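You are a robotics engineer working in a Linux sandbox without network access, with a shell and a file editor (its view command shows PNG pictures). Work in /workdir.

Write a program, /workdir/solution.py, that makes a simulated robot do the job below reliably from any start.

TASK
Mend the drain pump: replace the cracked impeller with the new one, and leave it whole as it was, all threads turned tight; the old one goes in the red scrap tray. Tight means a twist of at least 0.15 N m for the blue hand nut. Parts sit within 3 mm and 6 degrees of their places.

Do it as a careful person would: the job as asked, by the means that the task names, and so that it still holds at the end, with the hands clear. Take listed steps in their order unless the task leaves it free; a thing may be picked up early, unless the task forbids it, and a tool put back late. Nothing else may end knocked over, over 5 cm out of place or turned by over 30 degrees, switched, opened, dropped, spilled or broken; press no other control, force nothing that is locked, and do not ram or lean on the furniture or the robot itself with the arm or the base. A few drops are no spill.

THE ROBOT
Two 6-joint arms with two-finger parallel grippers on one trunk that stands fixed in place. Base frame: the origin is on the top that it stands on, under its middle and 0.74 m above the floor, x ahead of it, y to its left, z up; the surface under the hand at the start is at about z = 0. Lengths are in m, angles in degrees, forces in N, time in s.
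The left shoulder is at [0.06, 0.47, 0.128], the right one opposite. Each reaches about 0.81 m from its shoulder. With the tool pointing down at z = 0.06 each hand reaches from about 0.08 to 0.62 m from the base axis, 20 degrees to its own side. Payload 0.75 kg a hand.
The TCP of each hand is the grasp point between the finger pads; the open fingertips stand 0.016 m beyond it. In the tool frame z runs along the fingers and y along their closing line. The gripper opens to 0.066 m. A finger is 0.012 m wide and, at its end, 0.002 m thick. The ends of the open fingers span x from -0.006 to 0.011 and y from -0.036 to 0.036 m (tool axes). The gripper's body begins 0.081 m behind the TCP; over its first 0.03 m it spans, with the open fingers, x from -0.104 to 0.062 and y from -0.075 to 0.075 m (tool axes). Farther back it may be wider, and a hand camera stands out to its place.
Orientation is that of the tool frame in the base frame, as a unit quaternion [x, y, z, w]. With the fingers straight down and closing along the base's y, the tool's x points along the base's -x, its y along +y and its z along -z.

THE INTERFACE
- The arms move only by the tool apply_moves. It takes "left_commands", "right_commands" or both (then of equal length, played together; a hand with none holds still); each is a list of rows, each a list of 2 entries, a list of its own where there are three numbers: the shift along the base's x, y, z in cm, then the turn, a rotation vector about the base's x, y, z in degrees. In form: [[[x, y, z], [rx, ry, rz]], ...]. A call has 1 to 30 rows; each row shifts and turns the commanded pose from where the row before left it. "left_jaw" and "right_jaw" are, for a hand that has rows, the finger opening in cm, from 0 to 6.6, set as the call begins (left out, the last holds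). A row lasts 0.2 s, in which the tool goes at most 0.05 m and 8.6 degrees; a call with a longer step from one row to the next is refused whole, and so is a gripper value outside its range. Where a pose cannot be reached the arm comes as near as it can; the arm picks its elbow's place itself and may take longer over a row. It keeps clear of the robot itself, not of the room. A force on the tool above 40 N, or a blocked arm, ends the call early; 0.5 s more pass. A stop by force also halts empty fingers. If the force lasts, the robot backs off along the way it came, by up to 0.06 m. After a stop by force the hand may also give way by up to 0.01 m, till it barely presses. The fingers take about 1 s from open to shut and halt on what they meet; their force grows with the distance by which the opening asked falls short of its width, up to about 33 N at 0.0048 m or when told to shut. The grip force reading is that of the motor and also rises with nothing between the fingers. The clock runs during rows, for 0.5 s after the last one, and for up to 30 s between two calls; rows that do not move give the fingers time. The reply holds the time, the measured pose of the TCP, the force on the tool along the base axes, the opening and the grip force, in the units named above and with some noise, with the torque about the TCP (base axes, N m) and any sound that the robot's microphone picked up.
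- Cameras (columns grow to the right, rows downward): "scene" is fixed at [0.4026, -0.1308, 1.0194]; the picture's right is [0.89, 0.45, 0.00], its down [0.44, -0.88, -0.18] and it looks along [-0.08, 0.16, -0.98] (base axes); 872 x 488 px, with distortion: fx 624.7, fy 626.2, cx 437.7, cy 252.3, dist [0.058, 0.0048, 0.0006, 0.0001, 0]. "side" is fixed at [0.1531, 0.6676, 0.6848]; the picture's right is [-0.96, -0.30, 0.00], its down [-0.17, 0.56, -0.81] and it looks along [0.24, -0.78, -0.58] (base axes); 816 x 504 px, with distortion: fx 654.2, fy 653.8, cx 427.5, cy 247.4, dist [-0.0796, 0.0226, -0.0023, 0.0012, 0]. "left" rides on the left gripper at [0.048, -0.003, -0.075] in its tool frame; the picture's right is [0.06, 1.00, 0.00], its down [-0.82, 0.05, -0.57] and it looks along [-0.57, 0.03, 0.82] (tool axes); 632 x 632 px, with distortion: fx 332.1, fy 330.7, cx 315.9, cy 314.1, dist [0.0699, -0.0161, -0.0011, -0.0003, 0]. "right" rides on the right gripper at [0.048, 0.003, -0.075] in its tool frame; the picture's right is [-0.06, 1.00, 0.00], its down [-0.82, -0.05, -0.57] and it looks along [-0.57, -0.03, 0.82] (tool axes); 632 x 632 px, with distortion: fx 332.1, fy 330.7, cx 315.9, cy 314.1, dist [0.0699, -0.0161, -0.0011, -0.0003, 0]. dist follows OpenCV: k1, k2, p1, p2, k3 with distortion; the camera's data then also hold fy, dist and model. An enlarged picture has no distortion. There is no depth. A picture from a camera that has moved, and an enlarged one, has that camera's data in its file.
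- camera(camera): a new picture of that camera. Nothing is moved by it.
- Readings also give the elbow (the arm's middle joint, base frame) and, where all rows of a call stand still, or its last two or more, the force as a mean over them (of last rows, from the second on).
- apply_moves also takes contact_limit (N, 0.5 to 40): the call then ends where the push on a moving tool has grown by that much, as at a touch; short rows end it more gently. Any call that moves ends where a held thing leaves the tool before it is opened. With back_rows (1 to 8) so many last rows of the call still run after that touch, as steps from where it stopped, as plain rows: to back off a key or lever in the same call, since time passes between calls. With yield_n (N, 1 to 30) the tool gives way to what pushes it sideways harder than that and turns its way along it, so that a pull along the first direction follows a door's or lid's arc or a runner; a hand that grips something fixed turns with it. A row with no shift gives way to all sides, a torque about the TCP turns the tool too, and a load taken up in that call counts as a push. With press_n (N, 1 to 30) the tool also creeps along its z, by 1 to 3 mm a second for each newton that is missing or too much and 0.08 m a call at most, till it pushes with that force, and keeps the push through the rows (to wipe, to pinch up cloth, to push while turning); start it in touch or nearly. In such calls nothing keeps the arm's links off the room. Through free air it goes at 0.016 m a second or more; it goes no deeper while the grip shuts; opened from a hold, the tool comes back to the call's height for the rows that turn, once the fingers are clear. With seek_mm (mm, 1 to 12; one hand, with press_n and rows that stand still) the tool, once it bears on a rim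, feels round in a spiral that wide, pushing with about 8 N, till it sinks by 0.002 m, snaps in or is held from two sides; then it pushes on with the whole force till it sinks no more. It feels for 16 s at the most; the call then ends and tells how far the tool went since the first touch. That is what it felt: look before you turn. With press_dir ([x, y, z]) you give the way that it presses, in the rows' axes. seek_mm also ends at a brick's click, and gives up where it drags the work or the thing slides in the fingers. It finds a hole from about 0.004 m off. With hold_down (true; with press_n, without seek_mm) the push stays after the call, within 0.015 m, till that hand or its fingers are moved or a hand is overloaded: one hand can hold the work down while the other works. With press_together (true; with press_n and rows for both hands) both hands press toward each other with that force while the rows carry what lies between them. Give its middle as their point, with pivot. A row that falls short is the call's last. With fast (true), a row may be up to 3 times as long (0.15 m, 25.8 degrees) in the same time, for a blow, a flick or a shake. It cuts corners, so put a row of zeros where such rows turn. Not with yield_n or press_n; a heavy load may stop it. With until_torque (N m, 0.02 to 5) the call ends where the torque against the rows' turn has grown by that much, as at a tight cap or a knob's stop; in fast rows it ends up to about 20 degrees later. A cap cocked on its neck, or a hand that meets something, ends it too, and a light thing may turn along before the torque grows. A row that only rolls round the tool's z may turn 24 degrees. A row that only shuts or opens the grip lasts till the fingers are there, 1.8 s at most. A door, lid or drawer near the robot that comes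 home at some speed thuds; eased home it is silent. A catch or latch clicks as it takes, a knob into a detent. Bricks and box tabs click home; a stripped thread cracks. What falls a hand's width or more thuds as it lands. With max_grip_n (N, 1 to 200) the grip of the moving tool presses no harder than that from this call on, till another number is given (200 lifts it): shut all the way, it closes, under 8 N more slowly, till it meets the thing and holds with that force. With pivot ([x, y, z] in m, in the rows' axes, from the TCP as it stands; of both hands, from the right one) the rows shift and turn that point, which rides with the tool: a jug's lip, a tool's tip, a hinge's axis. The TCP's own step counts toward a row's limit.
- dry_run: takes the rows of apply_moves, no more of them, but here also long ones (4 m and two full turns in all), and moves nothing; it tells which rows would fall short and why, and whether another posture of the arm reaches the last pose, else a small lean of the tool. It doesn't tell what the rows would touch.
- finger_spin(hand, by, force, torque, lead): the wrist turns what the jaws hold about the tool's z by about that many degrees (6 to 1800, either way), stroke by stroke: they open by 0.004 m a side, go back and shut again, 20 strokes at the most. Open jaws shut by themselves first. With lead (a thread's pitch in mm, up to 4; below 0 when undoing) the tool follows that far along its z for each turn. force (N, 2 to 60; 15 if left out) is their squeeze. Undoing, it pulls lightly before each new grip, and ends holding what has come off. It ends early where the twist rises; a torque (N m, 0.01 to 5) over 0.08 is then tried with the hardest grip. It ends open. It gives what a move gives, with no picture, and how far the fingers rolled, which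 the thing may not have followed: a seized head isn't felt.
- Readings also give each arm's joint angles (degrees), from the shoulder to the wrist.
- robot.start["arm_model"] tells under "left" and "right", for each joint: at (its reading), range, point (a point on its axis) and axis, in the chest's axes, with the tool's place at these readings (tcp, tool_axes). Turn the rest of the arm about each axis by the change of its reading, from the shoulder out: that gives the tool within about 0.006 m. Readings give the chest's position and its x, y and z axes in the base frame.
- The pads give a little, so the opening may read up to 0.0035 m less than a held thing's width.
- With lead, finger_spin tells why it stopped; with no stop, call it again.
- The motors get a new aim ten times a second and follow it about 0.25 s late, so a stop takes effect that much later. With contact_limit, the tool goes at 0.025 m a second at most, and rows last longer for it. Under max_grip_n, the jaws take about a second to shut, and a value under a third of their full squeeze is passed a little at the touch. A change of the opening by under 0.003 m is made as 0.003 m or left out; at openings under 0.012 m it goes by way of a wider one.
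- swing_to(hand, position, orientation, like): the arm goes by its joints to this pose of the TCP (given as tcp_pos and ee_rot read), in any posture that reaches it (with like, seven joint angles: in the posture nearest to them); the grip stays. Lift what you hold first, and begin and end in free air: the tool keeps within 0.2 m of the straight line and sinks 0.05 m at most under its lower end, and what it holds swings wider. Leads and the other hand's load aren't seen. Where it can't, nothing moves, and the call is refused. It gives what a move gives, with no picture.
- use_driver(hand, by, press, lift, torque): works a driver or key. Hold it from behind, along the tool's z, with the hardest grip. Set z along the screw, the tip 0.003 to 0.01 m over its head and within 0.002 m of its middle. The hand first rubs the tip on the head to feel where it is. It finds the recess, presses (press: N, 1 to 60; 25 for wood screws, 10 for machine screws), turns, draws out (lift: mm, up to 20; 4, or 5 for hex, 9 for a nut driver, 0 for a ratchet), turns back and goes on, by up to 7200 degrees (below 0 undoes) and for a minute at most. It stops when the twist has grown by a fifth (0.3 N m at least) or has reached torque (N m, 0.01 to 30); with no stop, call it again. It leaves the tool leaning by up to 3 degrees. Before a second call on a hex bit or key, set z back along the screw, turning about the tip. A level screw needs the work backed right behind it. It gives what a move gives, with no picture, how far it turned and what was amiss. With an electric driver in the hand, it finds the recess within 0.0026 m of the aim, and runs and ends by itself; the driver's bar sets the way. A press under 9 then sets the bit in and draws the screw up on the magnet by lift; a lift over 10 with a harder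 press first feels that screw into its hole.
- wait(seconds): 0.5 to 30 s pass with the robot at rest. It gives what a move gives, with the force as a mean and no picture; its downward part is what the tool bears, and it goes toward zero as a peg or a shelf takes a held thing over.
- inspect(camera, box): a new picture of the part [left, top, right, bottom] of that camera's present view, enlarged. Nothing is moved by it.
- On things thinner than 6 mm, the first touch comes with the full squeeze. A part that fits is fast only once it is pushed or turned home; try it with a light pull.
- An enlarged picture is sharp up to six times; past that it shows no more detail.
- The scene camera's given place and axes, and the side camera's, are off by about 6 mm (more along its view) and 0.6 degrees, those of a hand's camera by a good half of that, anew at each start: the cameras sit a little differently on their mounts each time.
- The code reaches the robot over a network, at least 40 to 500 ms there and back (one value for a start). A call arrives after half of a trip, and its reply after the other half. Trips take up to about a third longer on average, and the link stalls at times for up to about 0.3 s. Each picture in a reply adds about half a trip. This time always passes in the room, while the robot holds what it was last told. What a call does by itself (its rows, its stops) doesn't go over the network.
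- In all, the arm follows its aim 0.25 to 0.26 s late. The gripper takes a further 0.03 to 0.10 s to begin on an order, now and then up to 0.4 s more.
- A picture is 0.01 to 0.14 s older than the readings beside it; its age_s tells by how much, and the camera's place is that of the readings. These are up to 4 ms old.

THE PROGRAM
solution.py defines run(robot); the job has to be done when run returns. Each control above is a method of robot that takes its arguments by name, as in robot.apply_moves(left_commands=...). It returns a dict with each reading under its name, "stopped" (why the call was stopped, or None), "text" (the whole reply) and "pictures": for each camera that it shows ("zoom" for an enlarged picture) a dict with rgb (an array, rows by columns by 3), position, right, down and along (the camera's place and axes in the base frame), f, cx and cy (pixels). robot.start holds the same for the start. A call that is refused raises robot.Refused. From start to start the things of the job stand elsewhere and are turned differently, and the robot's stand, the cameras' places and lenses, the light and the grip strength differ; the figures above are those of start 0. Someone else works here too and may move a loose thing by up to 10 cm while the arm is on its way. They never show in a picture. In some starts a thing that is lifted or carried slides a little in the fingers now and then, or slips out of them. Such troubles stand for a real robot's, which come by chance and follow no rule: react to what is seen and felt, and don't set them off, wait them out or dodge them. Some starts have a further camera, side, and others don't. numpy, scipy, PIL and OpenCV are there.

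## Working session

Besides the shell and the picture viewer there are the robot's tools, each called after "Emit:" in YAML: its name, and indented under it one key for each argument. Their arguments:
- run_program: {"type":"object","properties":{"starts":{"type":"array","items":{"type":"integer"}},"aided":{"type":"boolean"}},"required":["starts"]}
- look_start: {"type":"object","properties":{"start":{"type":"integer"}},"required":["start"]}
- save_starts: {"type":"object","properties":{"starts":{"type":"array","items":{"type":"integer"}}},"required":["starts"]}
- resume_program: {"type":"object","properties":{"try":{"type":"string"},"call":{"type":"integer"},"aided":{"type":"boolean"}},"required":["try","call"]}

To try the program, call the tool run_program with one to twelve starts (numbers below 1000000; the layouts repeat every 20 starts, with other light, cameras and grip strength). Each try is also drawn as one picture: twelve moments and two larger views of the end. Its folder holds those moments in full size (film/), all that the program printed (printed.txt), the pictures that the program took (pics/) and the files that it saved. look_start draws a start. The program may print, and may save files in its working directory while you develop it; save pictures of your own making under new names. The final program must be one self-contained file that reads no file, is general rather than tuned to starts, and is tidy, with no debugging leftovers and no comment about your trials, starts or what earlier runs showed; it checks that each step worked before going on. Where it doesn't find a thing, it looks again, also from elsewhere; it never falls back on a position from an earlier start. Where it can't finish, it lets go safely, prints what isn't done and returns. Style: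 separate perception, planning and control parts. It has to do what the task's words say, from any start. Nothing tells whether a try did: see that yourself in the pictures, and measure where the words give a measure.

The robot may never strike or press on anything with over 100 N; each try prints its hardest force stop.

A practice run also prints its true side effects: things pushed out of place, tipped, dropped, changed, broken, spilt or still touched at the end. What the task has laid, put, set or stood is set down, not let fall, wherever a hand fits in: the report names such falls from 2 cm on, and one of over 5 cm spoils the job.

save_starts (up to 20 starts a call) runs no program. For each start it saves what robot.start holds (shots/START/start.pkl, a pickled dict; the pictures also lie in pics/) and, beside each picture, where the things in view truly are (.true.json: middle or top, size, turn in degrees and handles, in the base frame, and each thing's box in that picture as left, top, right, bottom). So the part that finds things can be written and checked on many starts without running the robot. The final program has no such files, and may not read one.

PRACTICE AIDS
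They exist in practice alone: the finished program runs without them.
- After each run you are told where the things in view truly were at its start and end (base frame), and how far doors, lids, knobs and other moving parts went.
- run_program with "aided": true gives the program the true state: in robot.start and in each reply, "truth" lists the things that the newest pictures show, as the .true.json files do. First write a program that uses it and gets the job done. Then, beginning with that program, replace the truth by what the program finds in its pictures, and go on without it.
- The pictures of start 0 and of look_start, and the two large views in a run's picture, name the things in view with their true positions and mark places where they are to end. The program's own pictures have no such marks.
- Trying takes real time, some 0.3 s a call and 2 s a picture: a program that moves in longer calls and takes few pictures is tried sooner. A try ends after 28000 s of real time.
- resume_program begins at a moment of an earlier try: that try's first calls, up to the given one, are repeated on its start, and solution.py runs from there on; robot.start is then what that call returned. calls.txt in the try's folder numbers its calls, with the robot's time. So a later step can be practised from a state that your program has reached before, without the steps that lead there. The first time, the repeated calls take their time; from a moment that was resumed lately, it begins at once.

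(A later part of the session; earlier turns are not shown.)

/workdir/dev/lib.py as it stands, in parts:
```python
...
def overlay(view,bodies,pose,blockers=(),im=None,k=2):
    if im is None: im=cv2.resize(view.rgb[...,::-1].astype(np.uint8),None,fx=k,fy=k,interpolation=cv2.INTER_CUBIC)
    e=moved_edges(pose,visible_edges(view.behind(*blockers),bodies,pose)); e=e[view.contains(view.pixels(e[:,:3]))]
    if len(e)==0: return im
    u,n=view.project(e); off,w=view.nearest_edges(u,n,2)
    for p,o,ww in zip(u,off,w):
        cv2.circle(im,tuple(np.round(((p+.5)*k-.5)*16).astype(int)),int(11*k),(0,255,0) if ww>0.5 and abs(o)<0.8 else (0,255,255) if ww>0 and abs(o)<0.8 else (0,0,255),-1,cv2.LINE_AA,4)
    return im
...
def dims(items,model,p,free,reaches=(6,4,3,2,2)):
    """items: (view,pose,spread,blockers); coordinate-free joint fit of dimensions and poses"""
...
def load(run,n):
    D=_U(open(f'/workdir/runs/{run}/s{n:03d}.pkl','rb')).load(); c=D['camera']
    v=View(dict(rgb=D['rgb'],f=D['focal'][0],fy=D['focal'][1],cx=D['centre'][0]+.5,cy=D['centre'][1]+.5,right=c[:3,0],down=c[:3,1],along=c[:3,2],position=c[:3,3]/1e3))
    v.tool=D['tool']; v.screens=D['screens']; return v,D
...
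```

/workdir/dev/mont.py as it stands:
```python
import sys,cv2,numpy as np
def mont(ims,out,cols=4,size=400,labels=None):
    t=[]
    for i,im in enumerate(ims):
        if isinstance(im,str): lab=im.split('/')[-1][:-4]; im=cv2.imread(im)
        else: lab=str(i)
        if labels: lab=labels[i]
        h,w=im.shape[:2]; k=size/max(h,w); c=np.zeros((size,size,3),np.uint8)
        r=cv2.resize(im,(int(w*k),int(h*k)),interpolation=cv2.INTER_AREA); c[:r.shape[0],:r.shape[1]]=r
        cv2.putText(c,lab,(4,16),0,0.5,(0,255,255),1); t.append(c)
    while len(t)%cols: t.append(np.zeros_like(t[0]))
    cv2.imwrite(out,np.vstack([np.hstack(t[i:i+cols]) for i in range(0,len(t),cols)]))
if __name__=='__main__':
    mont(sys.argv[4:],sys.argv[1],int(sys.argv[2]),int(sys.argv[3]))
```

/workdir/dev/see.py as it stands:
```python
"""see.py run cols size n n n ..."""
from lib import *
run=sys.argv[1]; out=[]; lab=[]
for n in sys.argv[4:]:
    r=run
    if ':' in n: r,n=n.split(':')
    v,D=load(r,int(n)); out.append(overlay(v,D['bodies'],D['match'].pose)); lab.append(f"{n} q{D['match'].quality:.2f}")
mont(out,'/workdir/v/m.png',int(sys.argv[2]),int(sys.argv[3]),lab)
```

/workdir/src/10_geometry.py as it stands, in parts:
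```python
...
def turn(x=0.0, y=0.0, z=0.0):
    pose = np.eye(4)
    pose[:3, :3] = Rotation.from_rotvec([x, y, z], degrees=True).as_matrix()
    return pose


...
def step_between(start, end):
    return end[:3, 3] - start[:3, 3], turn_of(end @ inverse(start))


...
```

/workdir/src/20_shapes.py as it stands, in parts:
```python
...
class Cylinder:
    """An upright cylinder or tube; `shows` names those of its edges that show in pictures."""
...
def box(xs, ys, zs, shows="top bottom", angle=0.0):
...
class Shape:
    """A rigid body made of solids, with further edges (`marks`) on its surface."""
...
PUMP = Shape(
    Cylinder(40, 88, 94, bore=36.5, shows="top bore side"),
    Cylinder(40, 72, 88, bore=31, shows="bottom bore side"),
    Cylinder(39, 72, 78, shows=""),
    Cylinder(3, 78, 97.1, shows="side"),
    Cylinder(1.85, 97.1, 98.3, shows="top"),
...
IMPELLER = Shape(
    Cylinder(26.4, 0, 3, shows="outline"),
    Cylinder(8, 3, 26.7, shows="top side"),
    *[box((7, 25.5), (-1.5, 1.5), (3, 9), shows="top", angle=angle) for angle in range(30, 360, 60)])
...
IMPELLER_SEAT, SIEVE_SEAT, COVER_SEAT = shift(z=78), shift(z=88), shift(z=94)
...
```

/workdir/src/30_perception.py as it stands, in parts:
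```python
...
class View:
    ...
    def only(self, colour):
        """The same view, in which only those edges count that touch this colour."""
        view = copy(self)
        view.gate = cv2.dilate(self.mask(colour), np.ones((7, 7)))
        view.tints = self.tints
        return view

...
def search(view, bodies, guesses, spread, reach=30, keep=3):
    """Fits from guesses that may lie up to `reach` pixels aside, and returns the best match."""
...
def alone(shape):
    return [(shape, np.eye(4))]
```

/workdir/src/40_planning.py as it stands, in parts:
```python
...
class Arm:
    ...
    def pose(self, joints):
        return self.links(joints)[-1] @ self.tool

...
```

Emit:
resume_program:
  try: "017_start5"
  call: 239

```text
start 5: the program ran to its end; ended at 614 s after 217 calls; force stops 0; side effects: none; picture: runs/018_start5/film.png
truly, at the start (base frame, m): new impeller middle [0.169, -0.043, 0.014], turned -121.0 degrees; fluff sieve middle [0.28, 0.1, 0.103], turned -90.0 degrees; pump cover middle [0.28, 0.1, 0.121], turned -90.0 degrees; blue hand nut middle [0.28, 0.166, 0.113], turned -90.0 degrees; blue hand nut middle [0.28, 0.034, 0.113], turned -90.0 degrees; red scrap tray top [0.28, -0.24, 0.003], turned -90.0 degrees; red scrap tray middle [0.28, -0.24, 0.018], turned -90.0 degrees; leaflet middle [0.571, 0.014, 0.133], turned -95.0 degrees
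truly, at the end (base frame, m): new impeller middle [0.28, 0.099, 0.092], turned -150.0 degrees; fluff sieve middle [0.28, 0.1, 0.103], turned -90.0 degrees; pump cover middle [0.279, 0.1, 0.121], turned -90.0 degrees; blue hand nut middle [0.167, 0.159, 0.013], turned -16.0 degrees; blue hand nut middle [0.366, 0.22, 0.013], turned -73.0 degrees; cracked impeller middle [0.279, -0.237, 0.018], turned -153.0 degrees; red scrap tray top [0.28, -0.24, 0.003], turned -90.0 degrees; leaflet middle [0.571, 0.014, 0.133], turned -95.0 degrees; red scrap tray middle [0.28, -0.24, 0.018], turned -90.0 degrees
  0.3 0. ] [-0.4  0.  -0. ] at [-0.7  0.3 52.4]
 433  590.6     search#69 PUMP 3 q=0.78 n=236 d [-0.1 -0.2 -0. ] [-0.  0. -0.] at [277.4  96.8  -0. ]
 433  590.6     corr [2.2 0.2 0.7] [ 0.1  0.8 -0. ] 3.5 at [277.5  97.2 173.6] lean[-0.7 -0.4] yaw-0 held [  0.7   0.3 -52.4] r[ 0.4 -0.6 -0.1]
 434  592.4       step miss [ 0.6 -0.4  2. ] z 171.6 F [ 2.9 -6.2  0.5]
 435  593.4       step miss [0.3 0.3 3.9] z 169.5 F [0.8 0.4 5.2]
 436  593.4     search#70 COVER 1 q=0.85 n=422 d [ 0.   0.2 -0. ] [-0.2 -0.   0.1] at [-0.7  0.2 52.4]
 436  593.4     search#71 PUMP 3 q=0.80 n=237 d [0.2 0.2 0.2] [-0. -0.  0.] at [277.7  97.2   0.2]
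 436  593.4     corr [ 2.2 -0.1  0.6] [ 0.1  0.9 -0. ] 3.5 at [277.6  97.1 169.4] lean[-0.6 -0.6] yaw-0 held [  0.7   0.2 -52.4] r[ 0.2 -0.7 -0.1]
 439  596.1     search#72 COVER 1 q=0.85 n=423 d [-0.   0.1 -0. ] [-0.2 -0.1 -0.1] at [-0.8  0.1 52.3]
 439  596.1     search#73 PUMP 3 q=0.84 n=210 d [ 0.1 -0.3 -0.2] [ 0.  0. -0.] at [277.6  96.8  -0.2]
 439  596.1     corr [2.  0.2 0.7] [ 0.1  0.8 -0. ] 3.5 at [276.5  99.1 171.8] lean[-1. -0.] yaw-0 held [  0.8   0.1 -52.3] r[ 0.2 -0.7 -0.1]
 443  600.9     settle miss [ 0.3 -0.2  0.3] [ 0.  -0.1 -0.1]
 444  600.9     search#74 COVER 1 q=0.85 n=422 d [0.  0.1 0. ] [-0.2  0.   0. ] at [-0.8  0.1 52.4]
 444  600.9     search#75 PUMP 3 q=0.76 n=254 d [-0.1  0.1 -0.1] [ 0.  0. -0.] at [277.4  97.1  -0.1]
 444  600.9     corr [2.  0.1 0.8] [ 0.1  0.8 -0. ] 3.5 at [277.6  96.7 174. ] lean[-0.6 -0.1] yaw-0 held [  0.8   0.1 -52.4] r[ 0.2 -0.7 -0.1]
 445  602.7       step miss [-0.   0.2  1.6] z 171.6 F [ 1.  -2.6  2.1]
 446  603.7       step miss [0.8 0.6 1.6] z 167.6 F [ 2.6 -1.2  3.6]
 447  604.7       step miss [1.1 0.5 1.1] z 163.1 F [ 2.2 -1.7  2.9]
 448  605.7       step miss [1.  0.8 1.5] z 159.5 F [ 3.  -2.9  2.3]
 449  606.7       step miss [0.9 1.2 1.7] z 155.7 F [ 2.3 -1.7  3.1]
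 450  607.8       step miss [0.7 1.1 1.8] z 151.8 F [ 1.6 -0.9  2.4]
 451  608.8       step miss [0.6 1.3 1.4] z 147.4 F [ 2.4 -1.1  3.3]
 452  609.8       step miss [1.3 1.4 3.2] z 145.2 F [ 2.4 -1.1 12.2]
 453  609.8     search#76 COVER 1 q=0.77 n=425 d [ 0.5 -0.  -0.1] [0.  0.7 0.2] at [-0.3 -0.  52.2]
 453  609.8     search#77 PUMP 3 q=0.86 n=255 d [ 1.4  0.5 -0.8] [-0.4  0.5  0. ] at [278.9  97.5  -0.8]
 453  609.8     corr [-0.6 -1.3  1.6] [ 0.5  0.3 -0. ] 3.5 at [276.1  97.  146. ] lean[-0.1  0.1] yaw0 held [  0.3  -0.  -52.2] r[-0.   0.  -0.3]
 453  609.8   > let_go left w=27.1
 456  613.7 === step 9
```

```bash
cd /workdir; cut -c1-150 runs/018_start5/printed.txt | grep -v 'corr\|settle miss' | sed 's/ at \[.*//' | awk '/=== step 8/{exit} {print}' | cut -c6- | head -150
```

```text
 373.8 === step 6
 373.8 > put_on new impeller
 373.8   plan ('left', 0, '[166. -44.  27.] lean[0. 0.] yaw15', '->', '[277.5  97.  105. ] lean[0. 0.] yaw15')
 378.2   travel right [ 290. -470.  300.] lean[0. 0.] yaw0 miss [ 1.3 -1.8 -3.4] bias [ 0.3 -0.1 -1.1 -0.5  0.6  0.2]
 378.2   > reach_for new impeller
 384.1     travel left [166. -44.  72.] lean[0. 0.] yaw15 miss [ 1.4 -0.4 -1. ] bias [-0.3 -1.9  0.3  0.5 -0.1 -0.2]
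 385.5     search#0 IMPELLER 1 q=0.03 n=232 d [-15.9  14.5  -8.1] [ 0.   0.1 22.4]
g again: the new impeller isn't where it was.
 385.5 > put_on new impeller
 385.5   > search_for new impeller
 385.5     > look_at_scene
 392.4       travel left [290. 470. 300.] lean[0. 0.] yaw0 miss [ 1.6  1.1 -2.1] bias [ 0.4 -0.5 -0.3 -0.7  0.4  0.3]
 392.4   plan ('left', 0, '[ 96. -20.  27.] lean[0. 0.] yaw0', '->', '[277.5  97.  105. ] lean[0. 0.] yaw-0')
 392.4   > reach_for new impeller
 399.3     travel left [ 96. -20.  72.] lean[0. 0.] yaw0 miss [-2.7 -0.6 -1.7] bias [-0.3 -1.6 -0.3  0.5  0.3 -0.3]
 400.3     search#1 IMPELLER 1 q=0.88 n=221 d [ 1.3 -1.3  0.2] [ 0.5  0.2 24.9]
 404.1     search#2 IMPELLER 1 q=0.69 n=191 d [ 0.1  0.5 -0.5] [0.1 0.4 0. ]
 408.4   > lift_out left w=14.2 new impeller
 410.4     search#3 IMPELLER 1 q=0.53 n=133 d [-0.3 -0.2 -1. ] [ 0.   2.6 -1.5]
 410.4   > insert left w=14.2
 415.6     travel left [275.7  98.1 131. ] lean[ 2.3 -1.1] yaw-26 miss [ 0.2  1.3 -0.7] bias [ 0.1 -1.2 -0.5 -0.3  0.8  0.1]
 415.6     search#4 IMPELLER 1 q=0.62 n=128 d [-0.4 -0.2 -0.2] [ 0.  -1.1 -4.4]
 415.6     search#5 PUMP 1 q=0.98 n=556 d [0.3 0.5 0. ] [ 0.1 -0.1 -0. ]
 420.3     search#6 IMPELLER 1 q=0.63 n=133 d [-0.1 -0.2  0.2] [ 0.  -0.8 -0.5]
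 420.3     search#7 PUMP 1 q=0.97 n=514 d [-0.2 -0.   0.3] [-0. -0. -0.]
 422.0       step miss [0.6 1.  0.5] z 121.3 F [-3.6  3.4  0.7]
 423.0       step miss [0.2 0.2 2.1] z 118.9 F [-1.9  0.7  4.8]
 424.0       step miss [ 0.2 -0.1  2.4] z 115.2 F [-1.7  1.6  4.3]
 425.0       step miss [ 0.3 -0.1  2.6] z 111.4 F [-1.7  2.   4.5]
 426.1       step miss [ 0.2 -0.1  2.7] z 107.5 F [-1.7  0.6  3.4]
 427.1       step miss [ 0.3 -0.2  3. ] z 103.8 F [-0.4 -0.2 13.7]
 428.1       step miss [ 0.3 -0.1  7. ] z 103.8 F [-0.6  0.1 18.6]
 428.1     search#8 IMPELLER 1 q=0.47 n=129 d [ 0.2 -0.1  0.4] [-0.   1.  -0.3]
 428.1     search#9 PUMP 1 q=0.93 n=488 d [ 0.2  0.2 -0.1] [-0.  -0.   0.1]
 430.8     search#10 IMPELLER 1 q=0.63 n=135 d [-0.  -0.1  0.2] [ 0.  -1.1 -1. ]
 430.8     search#11 PUMP 1 q=0.97 n=518 d [-0.1 -0.1  0.1] [ 0.1  0.  -0.1]
 433.5     search#12 IMPELLER 1 q=0.58 n=135 d [ 0.  -0.  -0.1] [0.  0.1 0.2]
 433.5     search#13 PUMP 1 q=0.97 n=502 d [ 0.1 -0.  -0.2] [-0.  0.  0.]
 435.2       step miss [ 0.8 -0.2  2.8] z 125.3 F [-0.1 -1.9  2.6]
 436.2       step miss [ 0.3 -0.4  3.3] z 121.8 F [-0.1 -0.7  3. ]
 436.2     search#14 IMPELLER 1 q=0.60 n=135 d [-0.2  0.1  0.7] [-0.  -1.  -0.2]
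 436.2     search#15 PUMP 1 q=0.97 n=504 d [-0.3  0.1 -0.3] [ 0. -0. -0.]
 439.0     search#16 IMPELLER 1 q=0.61 n=135 d [ 0.   0.1 -0.1] [ 0.   0.1 -0. ]
 439.0     search#17 PUMP 1 q=0.97 n=510 d [ 0.2 -0.1  0.5] [-0.  0.  0.]
 445.9     search#18 IMPELLER 1 q=0.58 n=135 d [ 0.  0. -0.] [-0.  0. -0.]
 445.9     search#19 PUMP 1 q=0.98 n=507 d [-0.1 -0.3 -0.2] [ 0. -0. -0.]
 447.6       step miss [ 0.6 -0.5  2.3] z 124.9 F [ 0.5 -1.4  2.7]
 448.6       step miss [ 0.1 -0.3  2.7] z 121.3 F [ 0.2 -0.2  3.9]
 449.6       step miss [0.  0.1 2.1] z 116.7 F [0.5 1.  2.9]
 450.6       step miss [-0.3  0.1  2.6] z 113.2 F [0.7 0.5 2.6]
 451.6       step miss [-0.2  0.   2.8] z 109.4 F [ 0.9 -1.   3.3]
 452.7       step miss [0.1 0.3 3.1] z 105.7 F [1.  1.5 4.2]
 453.7       step miss [-0.2  0.   5.7] z 104.3 F [-0.2  3.4 15.4]
 453.7     search#20 IMPELLER 1 q=0.49 n=133 d [-0.4 -0.2  0.4] [ 0.  -0.4 -0.8]
 453.7     search#21 PUMP 1 q=0.92 n=483 d [0.4 0.4 0.3] [-0.  -0.   0.1]
 453.7   > let_go left w=13.9
 457.6 === step 7
 457.6 > put_on sieve
 457.6   plan ('left', 0, '[422.2 359.3  28.3] lean[0. 0.] yaw0', '->', '[277.5  97.  114. ] lean[0. 0.] yaw-0')
 457.6   > reach_for sieve
 462.9     travel left [422.2 359.3  73.3] lean[0. 0.] yaw0 miss [2.  2.2 0.6] bias [-0.1 -0.6 -0.9 -0.3  0.8  0.3]
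 464.1     search#22 SIEVE 1 q=0.96 n=183 d [-0.2 -1.9  0.5] [-0.2 -0.1 -0. ]
 469.0     search#23 SIEVE 1 q=0.92 n=144 d [-0.4  0.3 -0.3] [-0.3  0.1 -1.6]
 475.1   > lift_out left w=32.7 sieve
 477.2     search#24 SIEVE 1 q=0.89 n=136 d [-0.4 -0.1  0.1] [ 0.  -0.2  0. ]
 477.2   > insert left w=32.7
 482.8     travel left [278.3  97.1 129.6] lean[-0.2  0. ] yaw-0 miss [ 0.1 -0.1  3.3] bias [ 0.3 -0.7 -1.3  0.   1.1  0.3]
 482.8     search#25 SIEVE 1 q=0.96 n=135 d [ 0.1 -0.1 -0.1] [0.1 0.2 0.1]
 482.8     search#26 PUMP 2 q=0.97 n=497 d [-0.6 -1.  -0.1] [-0.1  0.1 -0.1]
 489.6     search#27 SIEVE 1 q=0.92 n=135 d [-0.  -0.1  0. ] [0.1 0.  0.1]
 489.6     search#28 PUMP 2 q=0.97 n=432 d [0.1 0.1 0.3] [ 0. -0.  0.]
 493.3     search#29 SIEVE 1 q=0.93 n=135 d [ 0.  -0.1 -0.1] [ 0.1  0.  -0. ]
 493.3     search#30 PUMP 2 q=0.96 n=462 d [ 0.1  0.1 -0.3] [-0.  0. -0.]
 500.2     search#31 SIEVE 1 q=0.93 n=135 d [-0. -0.  0.] [ 0.1 -0.  -0. ]
 500.2     search#32 PUMP 2 q=0.96 n=460 d [-0.   0.   0.1] [-0.  0.  0.]
 503.9       step miss [-0.5  1.  -2.3] z 117.9 F [-0.5  1.4  0. ]
 505.0       step miss [-0.4  0.8  0.4] z 116.6 F [-1.5  3.6 -0.2]
 506.0       step miss [ 0.2 -0.6  2.7] z 114.9 F [ 0.2 -0.3 13.1]
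 507.0       step miss [ 0.3 -0.6  6.4] z 114.8 F [-0.3  1.6 16.2]
 507.0     search#33 SIEVE 1 q=0.79 n=134 d [ 0.5 -0.3 -0.5] [ 0.2  0.9 -0.6]
 507.0     search#34 PUMP 2 q=0.97 n=438 d [ 0.2 -0.  -0.3] [-0.  0. -0.]
 507.0   > let_go left w=32.7
```

```bash
cd /workdir; python3 dev/see.py 018_start5 3 640 1 2 3 6 8 7
```

```text
(no output)
```

View /workdir/v/m.png

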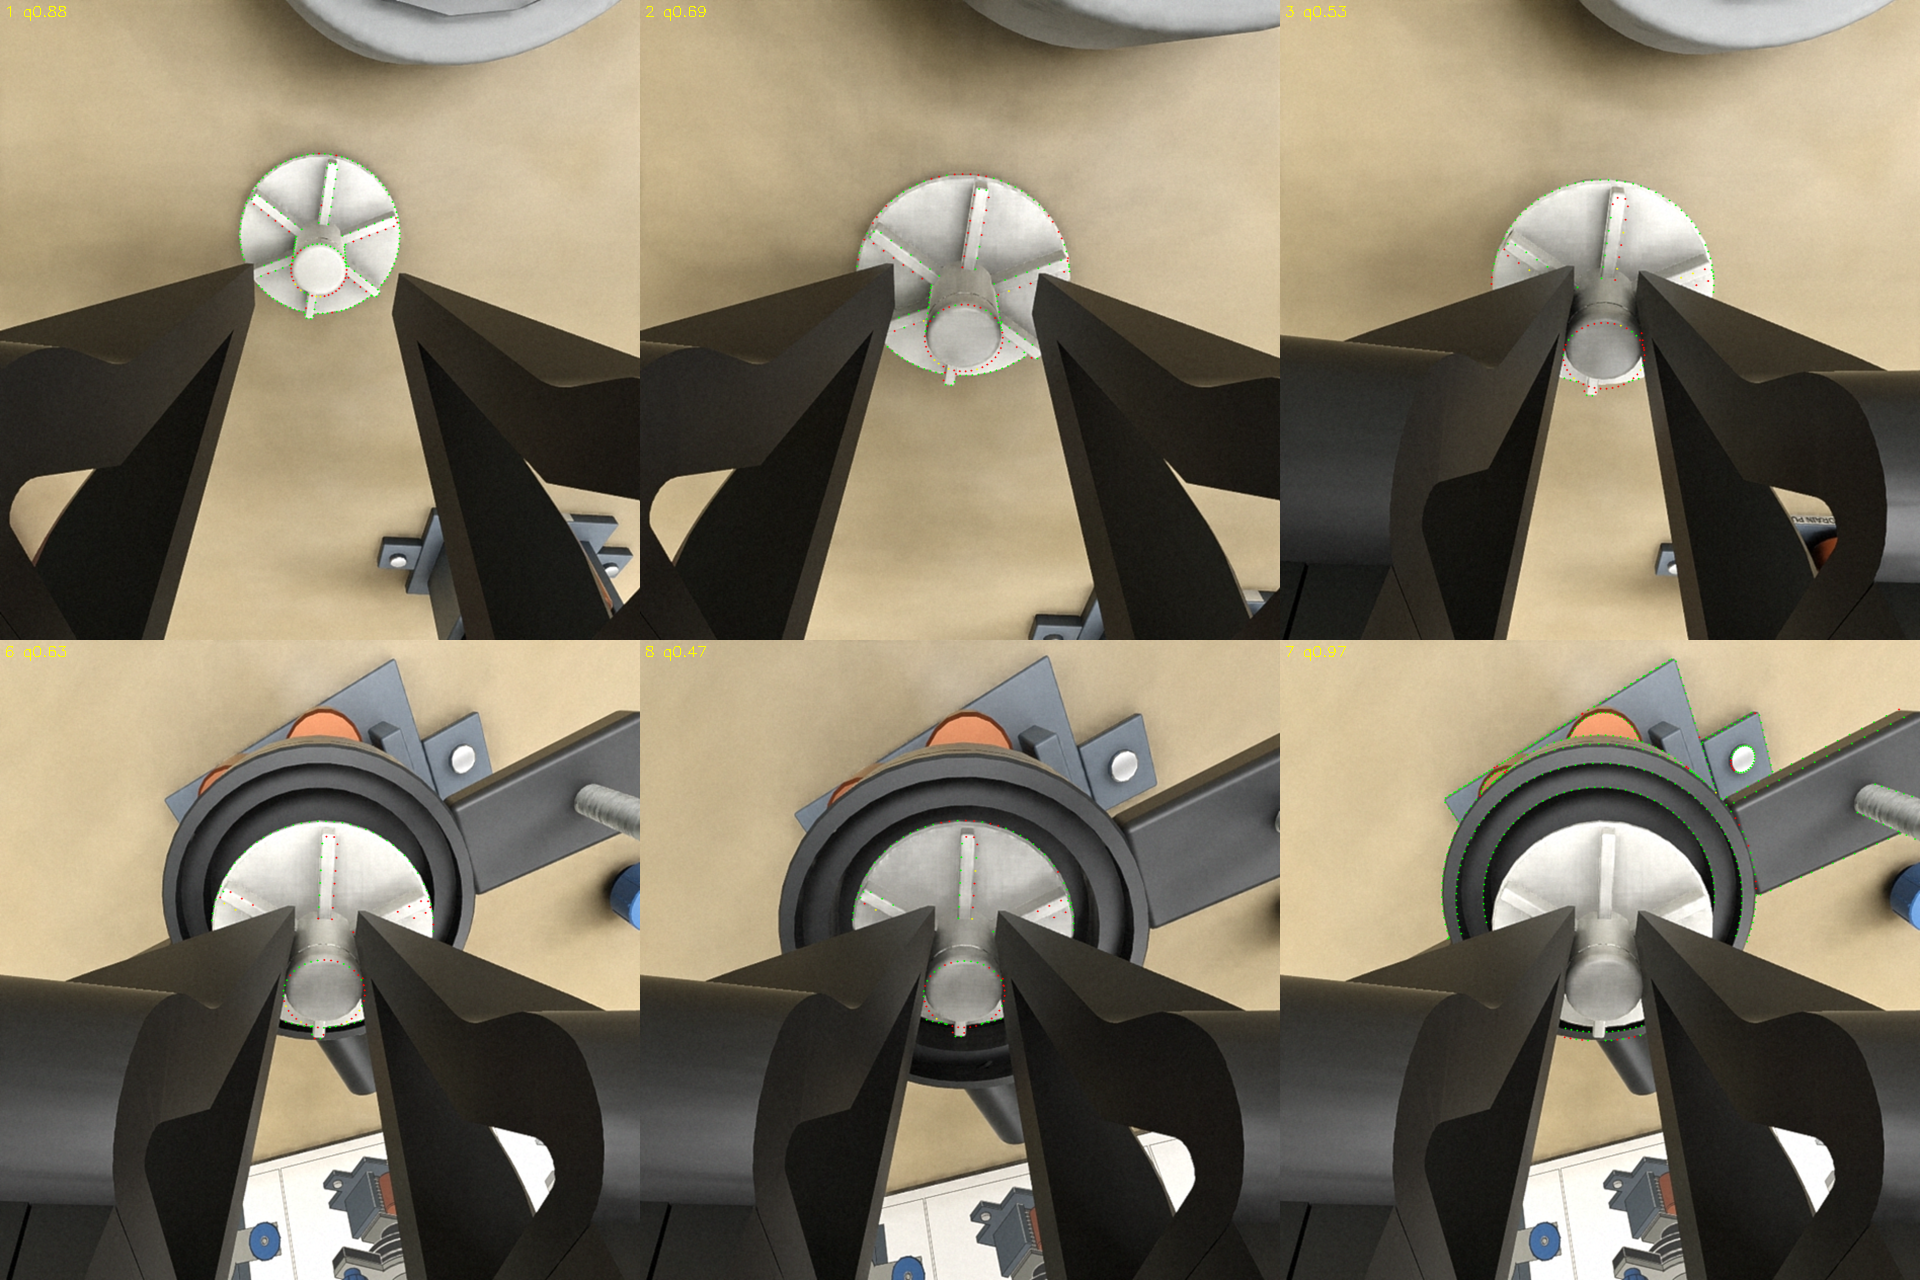

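```bash
cd /workdir/dev; cat > t22.py <<'E'
from lib import *
R='018_start5'; I=[]
def imp(p): return alone(Shape(Cylinder(p['R'],p['b'],p['t'],shows='outline'),Cylinder(p['r'],3,p['z'],shows='top side'),*[box((7,p['vr']),(-p['w'],p['w']),(p['t'],p['vz']),shows='top',angle=a) for a in range(30,360,60)]))
for n in (9,21):
    v,D=load(R,n); v.screens=v.screens[:1]+[(PUMP,D['match'].pose)]; I.append((v.only(is_grey),D['match'].pose@IMPELLER_SEAT,(.15,.15,.03,.3,.3,5)))
for n in (1,2):
    v,D=load(R,n); I.append((v.only(is_grey),D['match'].pose,(3,3,3,.5,.5,5)))
for n in (3,6,12):
    v,D=load(R,n); I.append((v.only(is_grey),D['match'].pose,(3,.5,3,.3,1,5)))
I=[(v,search(v,alone(IMPELLER),[T@turn(z=a) for a in (-5,0,5)],sp,2).pose,sp,()) for v,T,sp in I]
p=dict(R=26.4,b=0,t=3,r=7.5,z=26.7,vr=25.5,w=1.4,vz=9)
p,P=dims(I,imp,p,['R','t','r','z','vr','w','vz'],reaches=(4,3,2,2))
mont([overlay(i[0],imp(p),T,k=3)[350:1350,450:1450] for i,T in zip(I,P)][:6],'/workdir/v/m.png',3,640)
for i,T in zip(I,P): print(step_between(i[1],T))
E
python3 t22.py
```

```text
med 0.35 R=26.63(0.09) t=2.68(0.25) r=7.47(0.03) z=26.52(0.17) vr=25.82(0.09) w=1.33(0.02) vz=8.32(0.18)
(array([ 0.1 , -0.01,  0.  ]), array([ 0.11,  0.02, -0.82]))
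(array([ 0.08, -0.02,  0.  ]), array([ 0.01,  0.09, -0.08]))
(array([ 0.5 ,  0.09, -1.09]), array([-0.16, -0.28,  0.05]))
(array([ 0.41,  0.12, -0.51]), array([0.03, 0.1 , 0.04]))
(array([-0.41,  0.04,  0.48]), array([ 0.03, -0.15,  0.42]))
(array([-0.34,  0.14,  0.39]), array([ 0.01, -0.07,  0.07]))
(array([-0.3 ,  0.  ,  0.38]), array([-0.06,  0.03,  0.04]))
```

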